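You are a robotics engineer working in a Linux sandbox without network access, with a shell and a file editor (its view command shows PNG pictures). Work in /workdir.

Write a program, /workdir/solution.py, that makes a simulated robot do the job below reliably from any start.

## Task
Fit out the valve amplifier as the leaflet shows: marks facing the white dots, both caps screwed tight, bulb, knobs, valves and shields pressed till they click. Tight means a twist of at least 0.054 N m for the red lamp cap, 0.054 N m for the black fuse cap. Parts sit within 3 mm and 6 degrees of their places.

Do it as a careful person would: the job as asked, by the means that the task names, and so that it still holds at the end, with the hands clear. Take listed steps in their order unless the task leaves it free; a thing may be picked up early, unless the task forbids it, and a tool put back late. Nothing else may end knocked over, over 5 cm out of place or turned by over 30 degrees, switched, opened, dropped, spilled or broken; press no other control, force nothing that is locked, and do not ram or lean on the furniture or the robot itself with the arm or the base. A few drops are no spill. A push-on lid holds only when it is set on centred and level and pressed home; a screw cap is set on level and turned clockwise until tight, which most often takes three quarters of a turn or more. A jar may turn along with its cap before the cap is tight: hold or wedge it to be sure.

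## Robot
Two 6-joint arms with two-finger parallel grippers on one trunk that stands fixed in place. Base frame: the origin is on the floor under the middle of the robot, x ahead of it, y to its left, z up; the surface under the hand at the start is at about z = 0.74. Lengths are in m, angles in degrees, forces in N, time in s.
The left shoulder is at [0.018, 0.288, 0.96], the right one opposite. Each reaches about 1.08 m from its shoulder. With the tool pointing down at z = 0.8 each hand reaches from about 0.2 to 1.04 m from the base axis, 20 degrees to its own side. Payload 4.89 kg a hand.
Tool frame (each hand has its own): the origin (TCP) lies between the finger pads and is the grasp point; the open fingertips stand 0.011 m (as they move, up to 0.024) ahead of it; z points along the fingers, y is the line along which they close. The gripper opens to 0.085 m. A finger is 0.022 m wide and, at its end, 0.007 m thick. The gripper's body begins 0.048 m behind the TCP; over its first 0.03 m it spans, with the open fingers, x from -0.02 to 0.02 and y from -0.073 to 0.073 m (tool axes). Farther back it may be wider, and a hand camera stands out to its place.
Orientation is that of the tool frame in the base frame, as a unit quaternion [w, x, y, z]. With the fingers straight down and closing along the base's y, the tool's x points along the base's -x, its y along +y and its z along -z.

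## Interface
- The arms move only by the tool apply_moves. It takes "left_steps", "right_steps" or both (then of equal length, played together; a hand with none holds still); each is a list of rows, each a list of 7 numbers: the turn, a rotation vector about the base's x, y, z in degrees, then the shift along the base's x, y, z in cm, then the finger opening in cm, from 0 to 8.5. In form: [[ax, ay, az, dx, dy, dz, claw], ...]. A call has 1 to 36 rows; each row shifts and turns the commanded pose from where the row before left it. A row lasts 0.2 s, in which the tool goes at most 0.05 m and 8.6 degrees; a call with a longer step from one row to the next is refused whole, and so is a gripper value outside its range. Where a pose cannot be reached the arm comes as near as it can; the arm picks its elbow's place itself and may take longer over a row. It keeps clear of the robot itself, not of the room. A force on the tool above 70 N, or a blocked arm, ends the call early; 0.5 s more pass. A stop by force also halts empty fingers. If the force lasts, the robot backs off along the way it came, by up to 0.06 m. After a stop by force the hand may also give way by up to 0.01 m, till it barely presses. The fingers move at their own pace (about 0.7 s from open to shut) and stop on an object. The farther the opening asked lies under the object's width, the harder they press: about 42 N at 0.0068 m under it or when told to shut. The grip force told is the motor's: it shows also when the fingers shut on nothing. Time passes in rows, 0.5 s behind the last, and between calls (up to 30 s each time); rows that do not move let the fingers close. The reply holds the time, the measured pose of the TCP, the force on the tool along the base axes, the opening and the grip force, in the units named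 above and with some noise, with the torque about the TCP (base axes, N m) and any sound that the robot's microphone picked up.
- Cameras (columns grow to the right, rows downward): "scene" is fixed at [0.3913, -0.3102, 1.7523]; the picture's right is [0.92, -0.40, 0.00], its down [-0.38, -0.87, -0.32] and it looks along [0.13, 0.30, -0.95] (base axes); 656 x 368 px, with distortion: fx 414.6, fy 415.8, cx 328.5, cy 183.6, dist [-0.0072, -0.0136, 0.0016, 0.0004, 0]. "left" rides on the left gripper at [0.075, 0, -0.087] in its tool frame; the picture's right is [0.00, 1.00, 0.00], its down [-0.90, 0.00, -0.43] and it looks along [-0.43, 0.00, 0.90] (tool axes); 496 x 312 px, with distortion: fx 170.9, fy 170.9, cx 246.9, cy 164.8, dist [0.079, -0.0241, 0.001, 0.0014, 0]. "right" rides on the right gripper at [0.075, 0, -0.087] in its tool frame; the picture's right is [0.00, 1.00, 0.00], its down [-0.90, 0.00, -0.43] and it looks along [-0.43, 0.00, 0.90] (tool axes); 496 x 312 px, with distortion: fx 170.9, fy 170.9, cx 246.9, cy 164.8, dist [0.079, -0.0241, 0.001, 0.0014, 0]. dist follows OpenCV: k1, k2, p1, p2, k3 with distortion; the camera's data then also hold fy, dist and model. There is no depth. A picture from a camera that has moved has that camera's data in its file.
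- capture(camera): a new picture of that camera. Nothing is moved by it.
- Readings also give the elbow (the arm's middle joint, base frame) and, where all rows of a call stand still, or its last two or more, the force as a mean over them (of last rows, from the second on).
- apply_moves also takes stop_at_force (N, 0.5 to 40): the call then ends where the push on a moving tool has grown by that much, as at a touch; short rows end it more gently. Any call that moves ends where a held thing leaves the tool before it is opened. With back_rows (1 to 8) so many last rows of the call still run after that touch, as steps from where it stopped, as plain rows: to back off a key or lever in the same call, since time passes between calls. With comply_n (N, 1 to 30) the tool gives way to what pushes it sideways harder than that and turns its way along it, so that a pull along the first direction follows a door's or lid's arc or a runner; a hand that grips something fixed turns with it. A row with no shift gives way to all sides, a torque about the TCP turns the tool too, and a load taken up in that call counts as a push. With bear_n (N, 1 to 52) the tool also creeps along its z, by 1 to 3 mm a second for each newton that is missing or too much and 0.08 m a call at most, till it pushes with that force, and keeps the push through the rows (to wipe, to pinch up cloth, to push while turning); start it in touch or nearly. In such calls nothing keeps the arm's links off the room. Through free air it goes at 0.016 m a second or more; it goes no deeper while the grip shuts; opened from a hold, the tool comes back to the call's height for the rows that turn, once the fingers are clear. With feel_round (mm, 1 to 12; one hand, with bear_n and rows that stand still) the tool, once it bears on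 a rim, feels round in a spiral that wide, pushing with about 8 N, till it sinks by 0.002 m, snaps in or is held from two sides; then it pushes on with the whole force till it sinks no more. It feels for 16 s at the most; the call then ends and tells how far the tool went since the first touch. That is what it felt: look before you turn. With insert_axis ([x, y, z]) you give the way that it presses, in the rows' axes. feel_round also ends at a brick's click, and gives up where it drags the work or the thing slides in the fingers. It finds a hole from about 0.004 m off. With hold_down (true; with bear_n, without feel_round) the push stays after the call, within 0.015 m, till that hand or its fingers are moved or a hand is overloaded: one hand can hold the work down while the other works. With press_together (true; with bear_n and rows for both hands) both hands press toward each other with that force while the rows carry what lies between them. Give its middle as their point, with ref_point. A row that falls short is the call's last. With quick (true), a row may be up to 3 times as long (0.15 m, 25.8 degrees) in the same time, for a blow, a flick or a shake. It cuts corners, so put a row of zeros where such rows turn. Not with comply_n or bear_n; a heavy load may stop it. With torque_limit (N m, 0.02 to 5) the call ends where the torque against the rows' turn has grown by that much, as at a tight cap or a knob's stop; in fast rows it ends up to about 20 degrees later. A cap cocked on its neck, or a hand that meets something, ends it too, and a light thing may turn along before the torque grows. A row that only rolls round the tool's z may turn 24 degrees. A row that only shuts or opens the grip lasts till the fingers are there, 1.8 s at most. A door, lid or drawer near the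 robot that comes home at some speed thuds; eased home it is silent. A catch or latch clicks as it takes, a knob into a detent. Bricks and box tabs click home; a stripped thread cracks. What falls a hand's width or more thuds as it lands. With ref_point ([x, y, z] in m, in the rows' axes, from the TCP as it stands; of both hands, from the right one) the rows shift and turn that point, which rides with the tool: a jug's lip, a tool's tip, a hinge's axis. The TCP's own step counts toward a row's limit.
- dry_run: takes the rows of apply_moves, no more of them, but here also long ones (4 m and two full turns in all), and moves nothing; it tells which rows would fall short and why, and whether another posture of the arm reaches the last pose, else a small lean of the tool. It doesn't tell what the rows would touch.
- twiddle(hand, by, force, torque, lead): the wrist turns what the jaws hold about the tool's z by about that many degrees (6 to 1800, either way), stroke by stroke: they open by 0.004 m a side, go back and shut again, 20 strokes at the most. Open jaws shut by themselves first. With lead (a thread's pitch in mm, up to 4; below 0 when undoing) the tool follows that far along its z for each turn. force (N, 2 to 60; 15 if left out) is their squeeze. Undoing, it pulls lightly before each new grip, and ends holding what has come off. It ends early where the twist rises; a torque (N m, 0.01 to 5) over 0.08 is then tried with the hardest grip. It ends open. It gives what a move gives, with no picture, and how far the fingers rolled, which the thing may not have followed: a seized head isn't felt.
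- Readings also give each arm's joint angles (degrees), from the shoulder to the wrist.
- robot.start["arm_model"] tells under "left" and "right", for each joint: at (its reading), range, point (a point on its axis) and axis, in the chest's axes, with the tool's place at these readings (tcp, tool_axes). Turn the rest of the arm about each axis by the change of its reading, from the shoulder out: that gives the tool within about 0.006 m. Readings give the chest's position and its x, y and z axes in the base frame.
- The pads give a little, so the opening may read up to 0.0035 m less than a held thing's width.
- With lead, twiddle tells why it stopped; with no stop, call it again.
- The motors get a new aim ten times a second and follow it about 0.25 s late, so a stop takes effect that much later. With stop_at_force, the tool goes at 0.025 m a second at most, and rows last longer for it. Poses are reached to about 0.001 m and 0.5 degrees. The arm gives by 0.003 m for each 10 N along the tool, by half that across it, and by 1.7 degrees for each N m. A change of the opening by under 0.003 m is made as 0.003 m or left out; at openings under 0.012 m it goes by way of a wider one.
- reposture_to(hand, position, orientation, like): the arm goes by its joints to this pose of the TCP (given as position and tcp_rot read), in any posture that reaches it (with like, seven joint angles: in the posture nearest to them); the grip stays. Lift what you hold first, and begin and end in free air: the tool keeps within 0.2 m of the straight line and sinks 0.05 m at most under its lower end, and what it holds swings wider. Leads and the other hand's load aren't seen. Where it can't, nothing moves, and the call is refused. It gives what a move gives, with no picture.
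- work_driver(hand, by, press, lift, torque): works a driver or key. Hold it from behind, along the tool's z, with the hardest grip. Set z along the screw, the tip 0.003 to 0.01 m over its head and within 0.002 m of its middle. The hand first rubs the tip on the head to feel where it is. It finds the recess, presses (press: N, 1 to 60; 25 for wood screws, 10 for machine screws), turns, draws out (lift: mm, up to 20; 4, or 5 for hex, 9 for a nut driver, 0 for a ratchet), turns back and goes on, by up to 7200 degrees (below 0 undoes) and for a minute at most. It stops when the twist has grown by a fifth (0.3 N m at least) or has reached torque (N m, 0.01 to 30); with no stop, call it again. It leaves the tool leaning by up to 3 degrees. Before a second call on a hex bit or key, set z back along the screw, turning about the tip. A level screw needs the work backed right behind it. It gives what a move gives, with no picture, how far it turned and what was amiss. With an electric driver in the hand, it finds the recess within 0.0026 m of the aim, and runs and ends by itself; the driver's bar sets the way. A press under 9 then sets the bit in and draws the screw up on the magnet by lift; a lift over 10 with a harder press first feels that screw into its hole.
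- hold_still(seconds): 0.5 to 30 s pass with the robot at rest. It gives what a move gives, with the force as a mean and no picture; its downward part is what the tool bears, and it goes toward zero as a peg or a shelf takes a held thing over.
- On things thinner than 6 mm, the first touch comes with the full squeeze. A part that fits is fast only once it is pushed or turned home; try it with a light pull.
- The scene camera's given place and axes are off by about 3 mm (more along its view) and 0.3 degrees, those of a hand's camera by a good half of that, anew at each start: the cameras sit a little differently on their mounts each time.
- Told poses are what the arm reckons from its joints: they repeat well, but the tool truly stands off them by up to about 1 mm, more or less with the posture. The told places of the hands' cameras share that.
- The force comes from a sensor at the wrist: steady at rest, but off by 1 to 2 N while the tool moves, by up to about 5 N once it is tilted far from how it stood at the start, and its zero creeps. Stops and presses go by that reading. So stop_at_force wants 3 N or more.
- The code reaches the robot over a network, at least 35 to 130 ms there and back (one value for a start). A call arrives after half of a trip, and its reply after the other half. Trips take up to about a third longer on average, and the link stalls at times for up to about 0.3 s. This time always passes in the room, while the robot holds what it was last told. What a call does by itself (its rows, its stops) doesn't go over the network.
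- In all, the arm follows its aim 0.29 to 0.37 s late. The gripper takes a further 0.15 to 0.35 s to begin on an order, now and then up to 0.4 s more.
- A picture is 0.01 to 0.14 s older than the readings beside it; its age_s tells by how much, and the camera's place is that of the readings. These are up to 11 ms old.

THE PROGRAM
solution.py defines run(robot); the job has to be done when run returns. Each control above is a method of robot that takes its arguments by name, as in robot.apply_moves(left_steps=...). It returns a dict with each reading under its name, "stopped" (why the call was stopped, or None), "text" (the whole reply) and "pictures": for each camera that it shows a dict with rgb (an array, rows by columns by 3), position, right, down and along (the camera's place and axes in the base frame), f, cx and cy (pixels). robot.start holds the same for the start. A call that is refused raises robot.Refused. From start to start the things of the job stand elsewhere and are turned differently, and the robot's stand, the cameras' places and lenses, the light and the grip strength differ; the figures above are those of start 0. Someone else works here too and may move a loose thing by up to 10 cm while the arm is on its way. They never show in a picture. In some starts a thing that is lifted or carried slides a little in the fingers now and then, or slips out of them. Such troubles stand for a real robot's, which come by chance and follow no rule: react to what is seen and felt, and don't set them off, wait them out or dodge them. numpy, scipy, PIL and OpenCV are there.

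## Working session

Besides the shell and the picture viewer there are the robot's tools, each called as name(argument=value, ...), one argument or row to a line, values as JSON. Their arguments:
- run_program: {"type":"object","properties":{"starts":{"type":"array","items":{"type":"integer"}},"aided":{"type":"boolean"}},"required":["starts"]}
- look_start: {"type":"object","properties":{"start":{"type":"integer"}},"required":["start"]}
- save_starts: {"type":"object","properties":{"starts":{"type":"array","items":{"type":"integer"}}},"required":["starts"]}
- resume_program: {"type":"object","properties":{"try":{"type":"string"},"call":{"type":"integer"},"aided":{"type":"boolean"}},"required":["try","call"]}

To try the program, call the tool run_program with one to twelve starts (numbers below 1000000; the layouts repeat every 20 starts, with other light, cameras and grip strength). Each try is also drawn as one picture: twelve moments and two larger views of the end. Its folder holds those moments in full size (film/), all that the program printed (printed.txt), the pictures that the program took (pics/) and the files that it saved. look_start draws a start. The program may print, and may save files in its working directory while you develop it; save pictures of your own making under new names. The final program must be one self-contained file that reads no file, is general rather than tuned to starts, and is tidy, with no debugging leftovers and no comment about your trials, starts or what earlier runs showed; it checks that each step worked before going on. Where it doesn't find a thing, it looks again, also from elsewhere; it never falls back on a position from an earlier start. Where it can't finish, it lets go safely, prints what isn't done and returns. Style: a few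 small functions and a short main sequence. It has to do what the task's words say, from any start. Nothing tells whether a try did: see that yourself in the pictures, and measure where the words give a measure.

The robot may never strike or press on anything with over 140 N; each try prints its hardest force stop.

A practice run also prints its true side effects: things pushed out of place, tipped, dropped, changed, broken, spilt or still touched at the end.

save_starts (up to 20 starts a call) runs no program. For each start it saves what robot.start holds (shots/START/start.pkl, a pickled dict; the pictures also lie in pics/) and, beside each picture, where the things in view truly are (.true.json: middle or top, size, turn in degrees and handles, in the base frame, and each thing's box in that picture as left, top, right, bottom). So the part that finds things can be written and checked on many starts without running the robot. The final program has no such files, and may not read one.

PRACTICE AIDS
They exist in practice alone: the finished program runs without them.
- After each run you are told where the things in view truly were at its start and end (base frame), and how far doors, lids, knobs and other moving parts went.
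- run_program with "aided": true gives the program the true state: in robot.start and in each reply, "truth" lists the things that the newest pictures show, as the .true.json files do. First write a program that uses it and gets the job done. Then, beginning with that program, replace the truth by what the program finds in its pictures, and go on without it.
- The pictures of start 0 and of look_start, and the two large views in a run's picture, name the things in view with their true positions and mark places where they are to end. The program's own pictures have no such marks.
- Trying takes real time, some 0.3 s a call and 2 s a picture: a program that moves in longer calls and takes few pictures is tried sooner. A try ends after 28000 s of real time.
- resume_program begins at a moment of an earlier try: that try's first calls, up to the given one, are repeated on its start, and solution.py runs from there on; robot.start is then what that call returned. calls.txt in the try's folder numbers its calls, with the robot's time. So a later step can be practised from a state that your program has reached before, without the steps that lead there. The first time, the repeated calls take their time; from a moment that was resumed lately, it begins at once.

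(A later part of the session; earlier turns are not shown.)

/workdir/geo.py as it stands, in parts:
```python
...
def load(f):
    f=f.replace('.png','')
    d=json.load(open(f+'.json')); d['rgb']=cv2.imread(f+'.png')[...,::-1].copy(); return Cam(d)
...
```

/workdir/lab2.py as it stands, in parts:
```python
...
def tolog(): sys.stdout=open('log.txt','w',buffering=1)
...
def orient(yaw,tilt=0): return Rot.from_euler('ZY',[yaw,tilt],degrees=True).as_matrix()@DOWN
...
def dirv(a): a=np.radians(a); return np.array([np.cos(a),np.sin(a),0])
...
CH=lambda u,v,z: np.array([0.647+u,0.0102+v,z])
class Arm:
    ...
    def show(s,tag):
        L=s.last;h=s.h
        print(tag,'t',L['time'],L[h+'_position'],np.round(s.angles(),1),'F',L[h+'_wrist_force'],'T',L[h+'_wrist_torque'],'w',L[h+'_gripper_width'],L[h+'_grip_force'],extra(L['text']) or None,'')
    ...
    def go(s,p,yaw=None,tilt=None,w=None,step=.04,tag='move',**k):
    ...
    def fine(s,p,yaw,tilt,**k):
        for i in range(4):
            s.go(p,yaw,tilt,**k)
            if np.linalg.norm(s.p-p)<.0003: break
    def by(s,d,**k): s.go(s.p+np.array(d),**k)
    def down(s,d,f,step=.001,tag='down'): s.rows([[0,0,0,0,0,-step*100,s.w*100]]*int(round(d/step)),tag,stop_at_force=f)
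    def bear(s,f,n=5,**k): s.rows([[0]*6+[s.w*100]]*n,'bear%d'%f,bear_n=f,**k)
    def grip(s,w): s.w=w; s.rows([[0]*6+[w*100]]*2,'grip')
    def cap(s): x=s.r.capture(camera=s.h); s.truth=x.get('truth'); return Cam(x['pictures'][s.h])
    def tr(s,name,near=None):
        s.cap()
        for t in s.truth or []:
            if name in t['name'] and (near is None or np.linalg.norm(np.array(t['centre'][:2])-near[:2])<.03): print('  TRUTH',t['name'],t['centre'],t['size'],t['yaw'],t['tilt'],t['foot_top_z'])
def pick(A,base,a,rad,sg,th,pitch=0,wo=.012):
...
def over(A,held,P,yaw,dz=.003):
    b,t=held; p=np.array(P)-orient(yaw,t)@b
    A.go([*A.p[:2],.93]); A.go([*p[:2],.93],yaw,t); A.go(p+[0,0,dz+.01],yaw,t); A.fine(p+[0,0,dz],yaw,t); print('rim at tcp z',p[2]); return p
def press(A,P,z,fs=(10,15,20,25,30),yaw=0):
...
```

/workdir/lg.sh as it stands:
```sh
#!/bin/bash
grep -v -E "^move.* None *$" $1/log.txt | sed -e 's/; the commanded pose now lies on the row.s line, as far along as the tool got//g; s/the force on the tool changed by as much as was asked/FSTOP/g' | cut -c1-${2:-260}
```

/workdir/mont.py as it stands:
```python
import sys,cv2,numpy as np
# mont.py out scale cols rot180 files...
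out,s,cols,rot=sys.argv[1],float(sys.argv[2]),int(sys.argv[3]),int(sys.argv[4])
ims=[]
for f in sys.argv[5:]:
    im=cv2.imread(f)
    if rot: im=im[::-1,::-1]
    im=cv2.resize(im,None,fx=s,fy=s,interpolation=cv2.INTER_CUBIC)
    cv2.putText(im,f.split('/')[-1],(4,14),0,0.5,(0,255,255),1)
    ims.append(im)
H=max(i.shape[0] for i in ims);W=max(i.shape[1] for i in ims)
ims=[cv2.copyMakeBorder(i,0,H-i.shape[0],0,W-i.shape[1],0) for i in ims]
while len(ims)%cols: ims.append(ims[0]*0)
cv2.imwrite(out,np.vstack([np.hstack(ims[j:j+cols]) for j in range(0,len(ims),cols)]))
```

View /workdir/v/a.png

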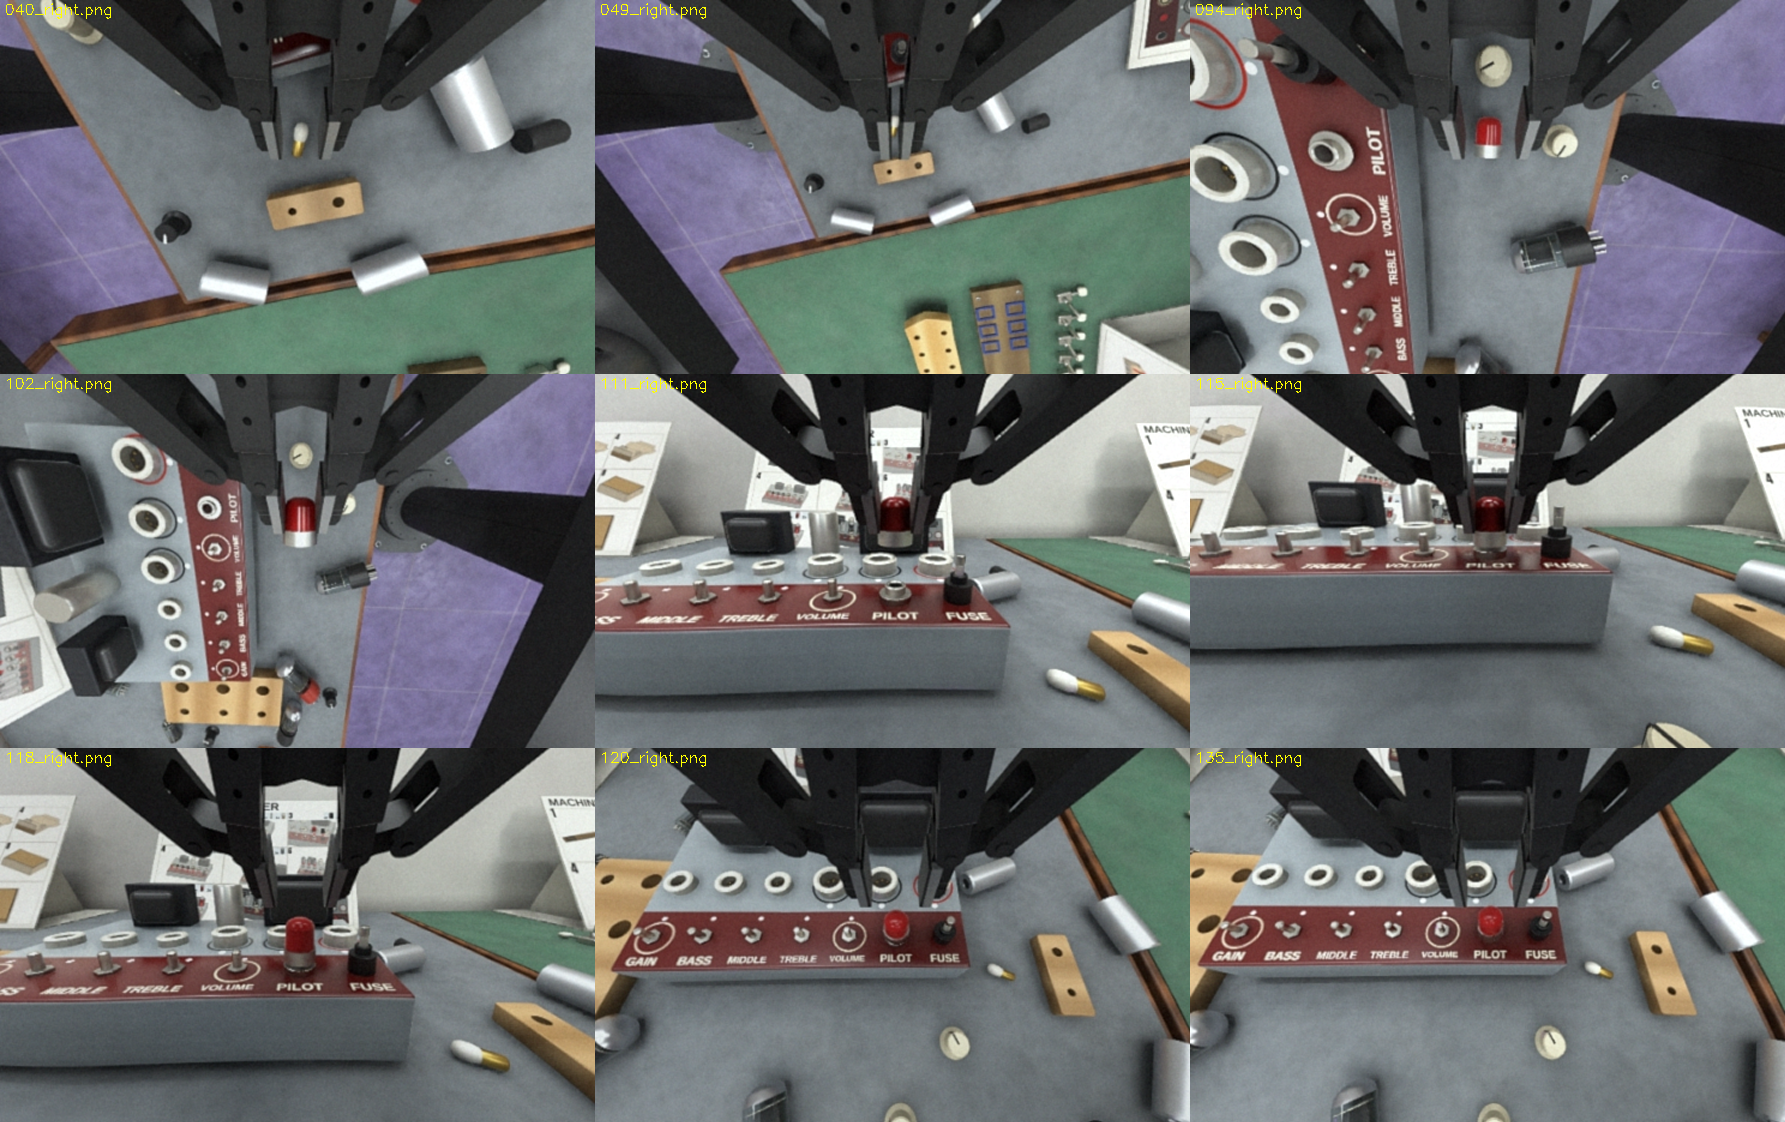

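```bash
cd /workdir
cat > solution.py <<'E'
import sys; sys.path.insert(0,'/workdir')
from lab2 import *
def tol(A,held,P,yaw,offs,depth,dz=.003):
    for o in offs:
        p=np.array(P)+[o[0]/1e3,o[1]/1e3,0]-orient(yaw,held[1])@held[0]
        A.fine(p+[0,0,dz],yaw,held[1]); A.down(dz+depth,4); d1=p[2]-A.p[2]
        A.bear(8,n=4,insert_axis=[0,0,-1]); d2=p[2]-A.p[2]
        A.bear(8,n=4,insert_axis=[0,0,-1],feel_round=3); d3=p[2]-A.p[2]
        print('OFF',o,np.round([d1*1e3,d2*1e3,d3*1e3],1),np.round((A.p-p)*1e3,1)); A.cap()
        A.go([*A.p[:2],p[2]+dz+.003])
def run(robot):
    tolog()
    L=Arm(robot,'left'); A=Arm(robot,'right')
    L.go([0.35,0.65,1.05],0,0)
    print('FUSE')
    A.go([.547,-.242,.9],0,0,w=.02); A.fine([.547,-.242,.80],0,0); A.fine([.547,-.242,.787],0,0); A.grip(0); A.by([0,0,.08])
    held=(np.array([0,0,.787-.745]),0)
    over(A,held,CH(-.056,-.128,.8085),0); A.down(.025,4); A.grip(.02); A.by([0,0,.04])
    print('BULB')
    A.go([.567,-.186,.9]); A.tr('bulb')
    c=np.array([t for t in A.truth if 'bulb' in t['name']][0]['centre'])
    held=pick(A,c-dirv(76)*.0135-[0,0,.0004],76,.0055,.0135,0,pitch=3)
    A.go([.48,-.19,.88],-30,0); A.fine([.48,-.19,.775],-30,0); A.down(.015,4); A.grip(.02); A.by([0,0,.04]); A.tr('bulb')
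    c=np.array([t for t in A.truth if 'bulb' in t['name']][0]['centre'])
    held=pick(A,c-dirv(-30)*.0135-[0,0,.0004],-30,.0055,.022,45,pitch=3)
    P=CH(-.056,-.085,.801); over(A,held,P,0); A.cap()
    try: tol(A,held,P,0,[(0,0),(0,1),(0,2),(-2,0),(2,0),(0,3.5)],.005)
    except robot.Refused as e: print('REFUSED',e)
    over(A,held,P,0)
    A.down(.015,4); A.cap(); A.grip(.02); A.by([0,0,.03]); A.tr('bulb')
    press(A,P,.825); A.tr('bulb')
    print('FUSE CAP')
    held=pick(A,np.array([.7393,-.2259,.749])-dirv(180)*.011,172,.009,.018,45)
    P=CH(-.056,-.128,.8085); over(A,held,P,0,dz=.018); A.cap(); A.down(.03,4); A.cap(); A.grip(.03); A.by([0,0,.03]); A.cap()
    A.go([*P[:2],.88],0,0); A.fine([*P[:2],.86],0,0); A.cap(); A.fine([*P[:2],.836],0,0)
    for i in range(3):
        A.last=robot.twiddle(hand='right',by=900,force=15,torque=.07,lead=1); A.show('twiddle')
        if 'rose' in A.last['text']: break
    A.by([0,0,.04]); A.cap();A.go([*P[:2],.88],0,-45); A.fine([P[0]-.03,P[1],.845],0,-45); A.cap()
E
```

```text
(no output)
```

run_program(
  starts=[0],
  aided=true,
)

```text
start 0: the program ran to its end; ended at 340 s after 187 calls; force stops 0; side effects: none; picture: runs/009_start0/film.png
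truly, at the start (base frame, m): mains fuse middle [0.547, -0.242, 0.761], turned -92.0 degrees; small valve middle [0.788, 0.139, 0.75], turned -149.0 degrees; valve shield middle [0.475, -0.303, 0.755], turned 75.0 degrees; small valve middle [0.708, 0.316, 0.75], turned 100.0 degrees; valve shield middle [0.686, -0.191, 0.755], turned 36.0 degrees; small valve middle [0.789, 0.214, 0.75], turned -21.0 degrees; valve shield middle [0.617, -0.321, 0.755], turned 116.0 degrees; power valve middle [0.507, 0.294, 0.755], turned -26.0 degrees; power valve middle [0.44, 0.018, 0.756], turned 106.0 degrees; rectifier valve middle [0.494, 0.195, 0.756], turned -141.0 degrees; cream amplifier knob middle [0.447, -0.078, 0.749], turned -25.0 degrees; black amplifier knob middle [0.646, 0.338, 0.749], turned -120.0 degrees; black amplifier knob middle [0.437, -0.235, 0.749], turned 157.0 degrees; black amplifier knob middle [0.44, 0.243, 0.749], turned 11.0 degrees; cream amplifier knob middle [0.502, -0.129, 0.749], turned -63.0 degrees; pilot bulb middle [0.567, -0.186, 0.745], turned 166.0 degrees
truly, at the end (base frame, m): mains fuse middle [0.59, -0.118, 0.806], turned -87.0 degrees; small valve middle [0.788, 0.139, 0.75], turned -149.0 degrees; valve shield middle [0.475, -0.303, 0.755], turned 75.0 degrees; small valve middle [0.708, 0.316, 0.75], turned 100.0 degrees; valve shield middle [0.686, -0.191, 0.755], turned 36.0 degrees; small valve middle [0.789, 0.214, 0.75], turned -21.0 degrees; valve shield middle [0.617, -0.321, 0.755], turned 116.0 degrees; power valve middle [0.507, 0.294, 0.755], turned -26.0 degrees; power valve middle [0.44, 0.018, 0.756], turned 106.0 degrees; rectifier valve middle [0.494, 0.195, 0.756], turned -141.0 degrees; cream amplifier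 knob middle [0.447, -0.078, 0.749], turned -25.0 degrees; black amplifier knob middle [0.646, 0.338, 0.749], turned -120.0 degrees; black amplifier knob middle [0.437, -0.235, 0.749], turned 157.0 degrees; black amplifier knob middle [0.44, 0.243, 0.749], turned 11.0 degrees; cream amplifier knob middle [0.502, -0.129, 0.749], turned -63.0 degrees; pilot bulb middle [0.59, -0.075, 0.804], turned 135.0 degrees
```

```bash
cd /workdir && ./lg.sh runs/009_start0 330 | sed -e 's/ T \[[^]]*\]//' | tail -n +5; ls runs/009_start0/pics/*right.png | sed 's/.*\///;s/_right.png//' | tr '\n' ' '
```

```text
grip t 24.9 [0.5909, -0.118, 0.8496] [-0.  0.] F [-0.2, -0.7, 0.2] w 0.0199 0.1 None 
BULB
  TRUTH pilot bulb [0.567, -0.186, 0.745] [0.011, 0.011, 0.027] 166.0 87 [0.738, 0.752]
grip t 38.1 [0.567, -0.1859, 0.77] [76.4 -0. ] F [-0.5, -0.1, 0.4] w 0.0148 0.1 None 
table t 40.4 [0.5671, -0.186, 0.7642] [76.4 -0. ] F [0.0, -0.1, 0.5] w 0.0148 0.0 stopped in row 8 (right hand): FSTOP 
grip t 42.7 [0.5672, -0.1859, 0.765] [76.4 -0. ] F [-0.1, -0.6, 0.1] w 0.0105 28.6 None 
down t 54.5 [0.4799, -0.1901, 0.7651] [-30.1  -0.4] F [-0.2, 0.0, 0.9] w 0.0105 28.0 stopped in row 13 (right hand): FSTOP 
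grip t 55.8 [0.4799, -0.1901, 0.7651] [-30.1  -0.4] F [-0.5, -0.2, 0.4] w 0.0199 0.1 None 
  TRUTH pilot bulb [0.48, -0.19, 0.745] [0.011, 0.011, 0.027] 62.0 87 [0.737, 0.753]
grip t 68.0 [0.4959, -0.1989, 0.7696] [-29.7  45.3] F [-0.5, 0.6, 1.8] w 0.0152 0.1 None 
table t 69.9 [0.4963, -0.1989, 0.7649] [-29.7  45.3] F [-0.2, 0.3, 2.2] w 0.0152 0.1 stopped in row 7 (right hand): FSTOP 
grip t 72.2 [0.4961, -0.1988, 0.7662] [-29.7  45.3] F [-0.3, 0.7, 1.4] w 0.0101 28.1 None 
rim at tcp z 0.8339313896999548
down t 88.6 [0.5713, -0.0751, 0.829] [ -0.2 -41.6] F [0.2, -0.4, -1.2] w 0.0101 28.6 None 
bear8 t 90.9 [0.5712, -0.0749, 0.8237] [ -0.1 -41.9] F [-0.4, -2.1, 9.1] w 0.0101 28.0 None 
bear8 t 97.3 [0.5702, -0.0766, 0.8235] [  1.4 -42. ] F [0.1, 0.1, 0.3] w 0.0105 28.8 the right tool went since the first touch: [-0.0009, -0.0014, 0.0] | stopped in row 4 (right hand): it sank and bears again, or is held from two sides; the commanded pose is now the measured one 
OFF (0, 0) [ 4.9 10.2 10.4] [ -0.9  -1.8 -10.4]
down t 101.3 [0.5707, -0.0745, 0.832] [ -0.1 -41.9] F [0.2, -0.9, -0.4] w 0.0105 28.5 stopped in row 8 (right hand): FSTOP 
bear8 t 103.9 [0.571, -0.0744, 0.826] [ -0.3 -41.8] F [-0.3, -3.1, -1.9] w 0.0105 28.2 None 
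bear8 t 121.3 [0.5696, -0.0774, 0.8216] [  4.7 -44.5] F [4.2, 2.9, 7.1] w 0.0101 27.8 the right tool went since the first touch: [-0.0013, -0.003, -0.0017] 
OFF (0, 1) [ 1.9  7.9 12.3] [ -1.5  -3.6 -12.3]
down t 127.8 [0.5709, -0.0723, 0.8326] [ -0.1 -41.8] F [0.4, -0.4, -0.6] w 0.0105 28.5 stopped in row 8 (right hand): FSTOP 
bear8 t 129.3 [0.5709, -0.0723, 0.8324] [ -0.3 -42.3] F [-0.2, -0.9, 7.0] w 0.0105 28.4 None 
bear8 t 133.4 [0.5704, -0.0747, 0.8228] [  0.1 -41.6] F [-0.1, -0.9, 0.3] w 0.0105 28.5 the right tool went since the first touch: [-0.0004, -0.0027, -0.0095] | stopped in row 4 (right hand): it sank and bears again, or is held from two sides; the commanded pose is now the measured one 
OFF (0, 2) [ 1.3  1.5 11.1] [ -0.7  -1.9 -11.1]
down t 140.1 [0.5697, -0.0753, 0.8291] [  0.2 -41.8] F [0.2, 0.0, -0.8] w 0.0105 28.6 None 
bear8 t 141.6 [0.5699, -0.0751, 0.8223] [  0.  -42.5] F [-0.9, -1.3, 10.0] w 0.0105 28.5 None 
bear8 t 147.2 [0.5698, -0.0753, 0.8224] [ -0.8 -42.3] F [0.1, -0.9, 0.1] w 0.0105 28.4 the right tool went since the first touch: [-0.0001, -0.0002, 0.0001] | stopped in row 4 (right hand): it sank and bears again, or is held from two sides; the commanded pose is now the measured one 
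OFF (-2, 0) [ 4.8 11.6 11.5] [  0.7  -0.5 -11.5]
down t 153.7 [0.5734, -0.075, 0.8325] [ -0.2 -41.6] F [-0.1, 0.0, -0.7] w 0.0105 28.2 stopped in row 8 (right hand): FSTOP 
bear8 t 155.2 [0.5736, -0.0749, 0.8323] [ -0.4 -42.2] F [-0.8, -1.4, 6.9] w 0.0101 28.3 None 
bear8 t 159.8 [0.5708, -0.0753, 0.823] [  0.  -40.9] F [0.0, -0.5, 0.5] w 0.0101 28.4 the right tool went since the first touch: [-0.0027, -0.0003, -0.0093] | stopped in row 4 (right hand): it sank and bears again, or is held from two sides; the commanded pose is now the measured one 
OFF (2, 0) [ 1.4  1.6 10.9] [ -2.3  -0.5 -10.9]
down t 166.2 [0.5705, -0.0713, 0.8324] [  0.  -41.8] F [0.2, -0.4, 0.1] w 0.0101 28.4 stopped in row 7 (right hand): FSTOP 
bear8 t 167.6 [0.5707, -0.0712, 0.8322] [ -0.  -42.3] F [-0.9, -1.0, 7.4] w 0.0101 29.1 None 
bear8 t 172.0 [0.5701, -0.0742, 0.8223] [ -0.5 -41.8] F [-0.1, -0.7, 0.4] w 0.0105 28.2 the right tool went since the first touch: [-0.0009, -0.0031, -0.0096] | stopped in row 4 (right hand): it sank and bears again, or is held from two sides; the commanded pose is now the measured one 
OFF (0, 3.5) [ 1.5  1.7 11.6] [ -1.   -2.9 -11.6]
rim at tcp z 0.8339313896999548
down t 182.9 [0.5707, -0.0749, 0.8257] [ -0.4 -41.4] F [0.6, 0.0, -0.6] w 0.0105 28.4 stopped in row 14 (right hand): FSTOP 
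grip t 184.4 [0.5707, -0.0748, 0.8258] [ -0.4 -41.4] F [0.8, -0.1, -0.7] w 0.0203 0.1 None 
  TRUTH pilot bulb [0.59, -0.075, 0.805] [0.011, 0.011, 0.027] 135.0 0 [0.791, 0.818]
touch t 194.5 [0.5915, -0.0748, 0.842] [ 0.1 -0. ] F [-0.8, -0.5, 0.8] w 0.0 31.8 stopped in row 19 (right hand): FSTOP 
bear10 t 196.2 [0.5918, -0.0749, 0.8416] [ 0.1 -0.2] F [-0.5, -0.7, 9.5] w 0.0 31.7 None 
bear15 t 197.8 [0.5917, -0.0746, 0.8405] [ 0.1 -0.2] F [-1.1, -0.5, 13.3] w 0.0 31.7 heard: snap 
  TRUTH pilot bulb [0.59, -0.075, 0.804] [0.011, 0.011, 0.027] 135.0 0 [0.79, 0.817]
FUSE CAP
grip t 212.7 [0.7232, -0.2225, 0.7695] [171.6  45. ] F [0.6, -0.4, -1.3] w 0.0218 0.1 None 
table t 214.9 [0.7233, -0.2223, 0.7647] [171.5  45.1] F [0.5, -0.2, -0.5] w 0.0218 0.1 stopped in row 8 (right hand): FSTOP 
grip t 217.2 [0.7231, -0.2222, 0.7658] [171.6  45.4] F [0.1, 0.0, -0.6] w 0.0199 33.0 None 
rim at tcp z 0.8359481782540618
down t 234.6 [0.5735, -0.118, 0.8355] [  0.1 -44.4] F [1.2, -0.2, -0.3] w 0.0195 32.3 stopped in row 20 (right hand): FSTOP 
grip t 236.1 [0.5735, -0.1181, 0.8355] [  0.1 -44.4] F [0.8, -0.5, -0.8] w 0.0296 0.0 None 
twiddle t 309.1 [0.5903, -0.1179, 0.8354] [-0.1 -0.1] F [-0.3, -0.1, 0.1] w 0.0296 0.0 fingers rolled: 900.0 | strokes: 7 
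twiddle t 333.5 [0.5908, -0.1177, 0.8353] [ 0.9 -0.1] F [-0.4, -0.8, 0.5] w 0.03 0.1 fingers rolled: 155.0 | strokes: 4 | stopped: the twist at the wrist rose to the torque asked for 
000 028 036 045 056 064 073 082 093 101 111 122 132 142 154 157 167 175 183 192 194 197 204 214 220 
```

```bash
cd /workdir && python mont.py v/a.png 1.2 3 1 runs/009_start0/pics/{056,064,073,175,183,192,194,197,220}_right.png
```

```text
(no output)
```

View /workdir/v/a.png

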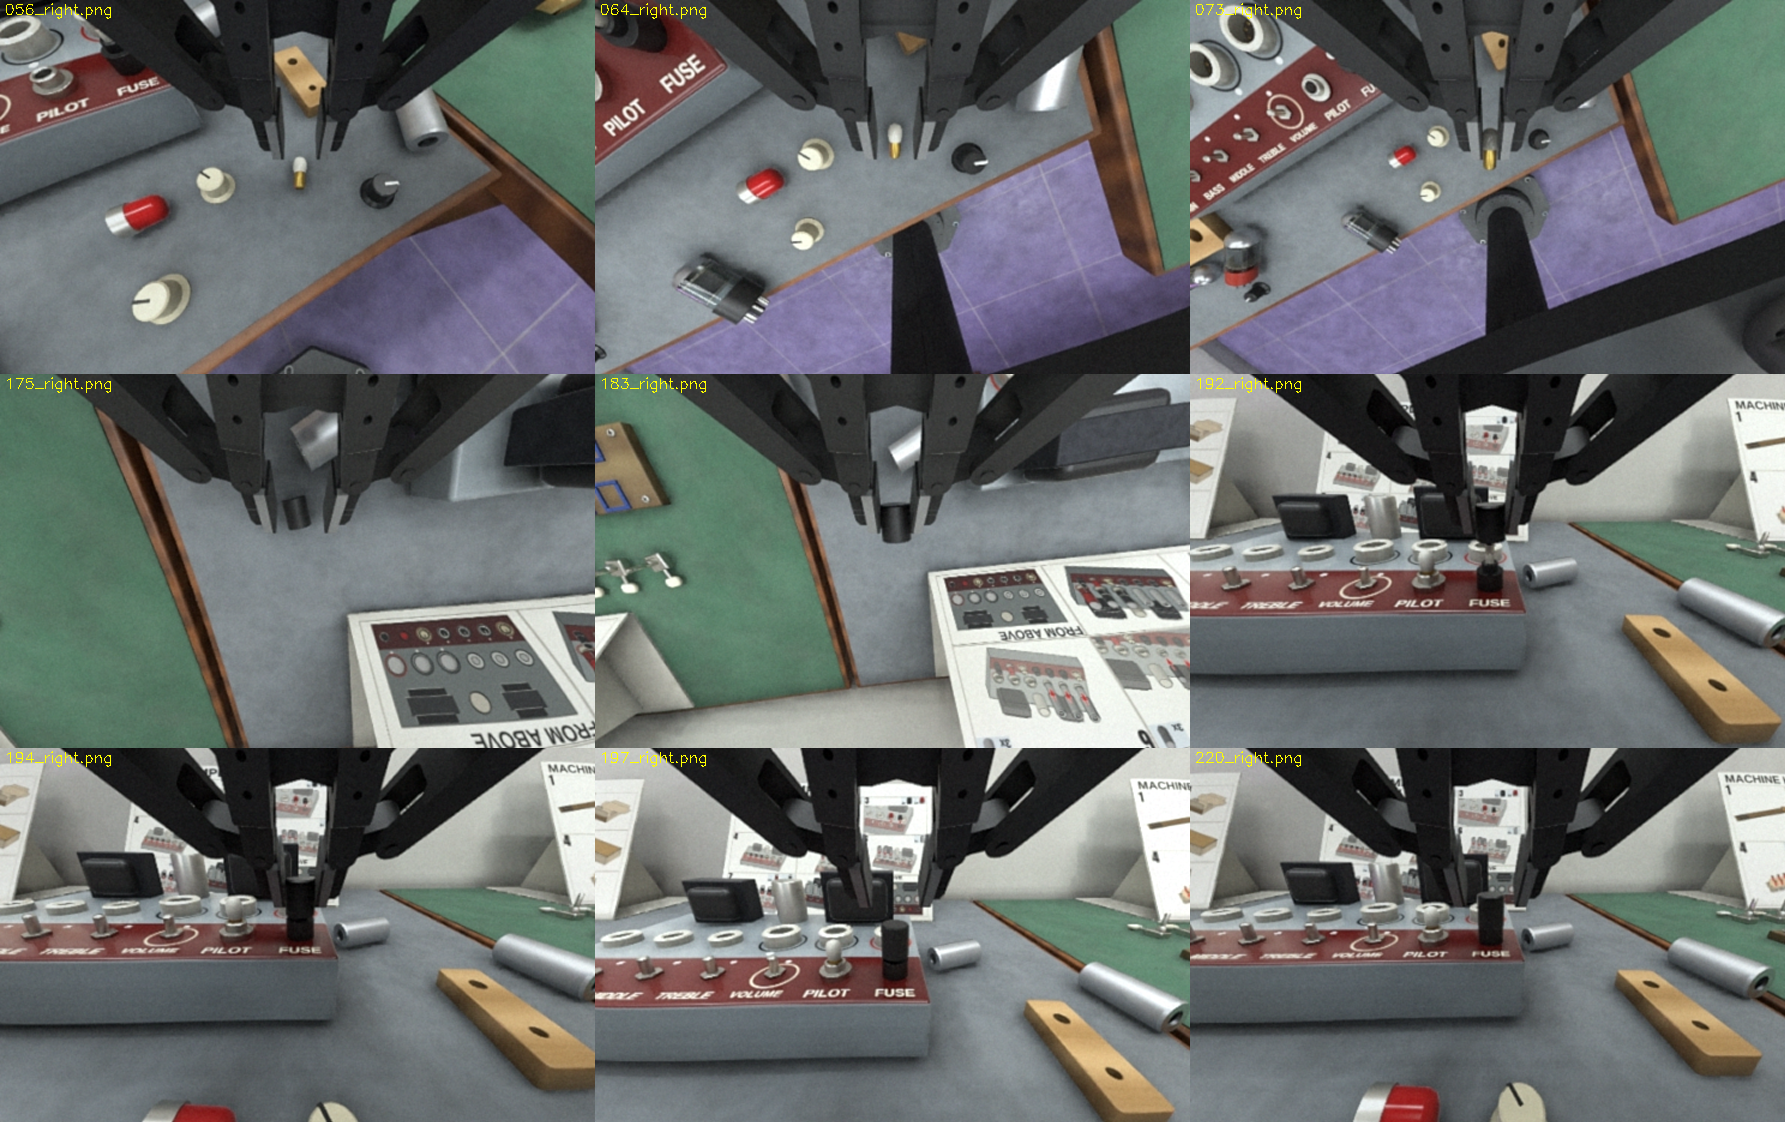

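```bash
cd /workdir
python - <<'E'
import json,numpy as np
zs=[]
for s in range(20):
    T={}
    for c in ('scene','left','right'):
        for t in json.load(open(f'/workdir/shots/{s}/pics/000_{c}.true.json'))['things']: T[(t['name'],*t['centre'])]=t
    print(s,sorted({t['foot_top_z'][0] for t in T.values() if 'knob' in t['name']}),[(t['name'],t['tilt'],t['foot_top_z']) for t in T.values() if ('knob' in t['name'] or 'fuse' in t['name'])!=(t['tilt']<45) ],[(t['name'],t['size']) for t in T.values() if not any(k in t['name'] for k in ('knob','mains fuse','valve','bulb'))])
E
python - <<'E'
from geo import *
np.set_printoptions(precision=4,suppress=True)
import pickle
cams=pickle.load(open('cams0.pkl','rb'))
ims=[]
for c in cams[:12]:
    print(c.p,c.R[:,2])
E
```

```text
0 [0.74] [] []
1 [0.74] [] []
2 [0.74] [] []
3 [0.74] [('small valve', 0, [0.752, 0.804])] [('red lamp cap', [0.022, 0.021, 0.029])]
4 [0.74] [] []
5 [0.74] [] []
6 [0.74] [] []
7 [0.74] [] [('red lamp cap', [0.022, 0.021, 0.029])]
8 [0.74] [] []
9 [0.74] [] []
10 [0.74] [] []
11 [0.74] [] [('red lamp cap', [0.022, 0.021, 0.029])]
12 [0.74] [] []
13 [0.74] [] [('red lamp cap', [0.022, 0.021, 0.029])]
14 [0.74] [] []
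15 [0.74] [] []
16 [0.74] [] []
17 [0.74] [] [('red lamp cap', [0.022, 0.021, 0.029])]
18 [0.74] [] []
19 [0.74] [] []
[0.586  0.1212 0.9316] [ 0.4315 -0.004  -0.9021]
[0.5859 0.0399 0.9318] [ 0.4317 -0.0015 -0.902 ]
[ 0.5854 -0.0404  0.9309] [ 0.4316 -0.0012 -0.9021]
[ 0.5868 -0.1099  0.9313] [ 0.4313 -0.0016 -0.9022]
[ 0.6205 -0.0765  1.0051] [ 0.0008  0.433  -0.9014]
[0.6212 0.0757 1.008 ] [-0.005  -0.4293 -0.9031]
[0.5454 0.0004 1.0066] [ 0.4318 -0.0035 -0.902 ]
[ 0.4632 -0.1018  0.8238] [ 0.986   0.0039 -0.1669]
[ 0.4631 -0.0294  0.8242] [ 0.9864 -0.0059 -0.1642]
[0.462  0.1    0.8225] [ 0.9864  0.0029 -0.1641]
[0.5713 0.1002 0.9629] [ 0.1814 -0.0056 -0.9834]
[0.5709 0.0004 0.9626] [ 0.1813 -0.0002 -0.9834]
```

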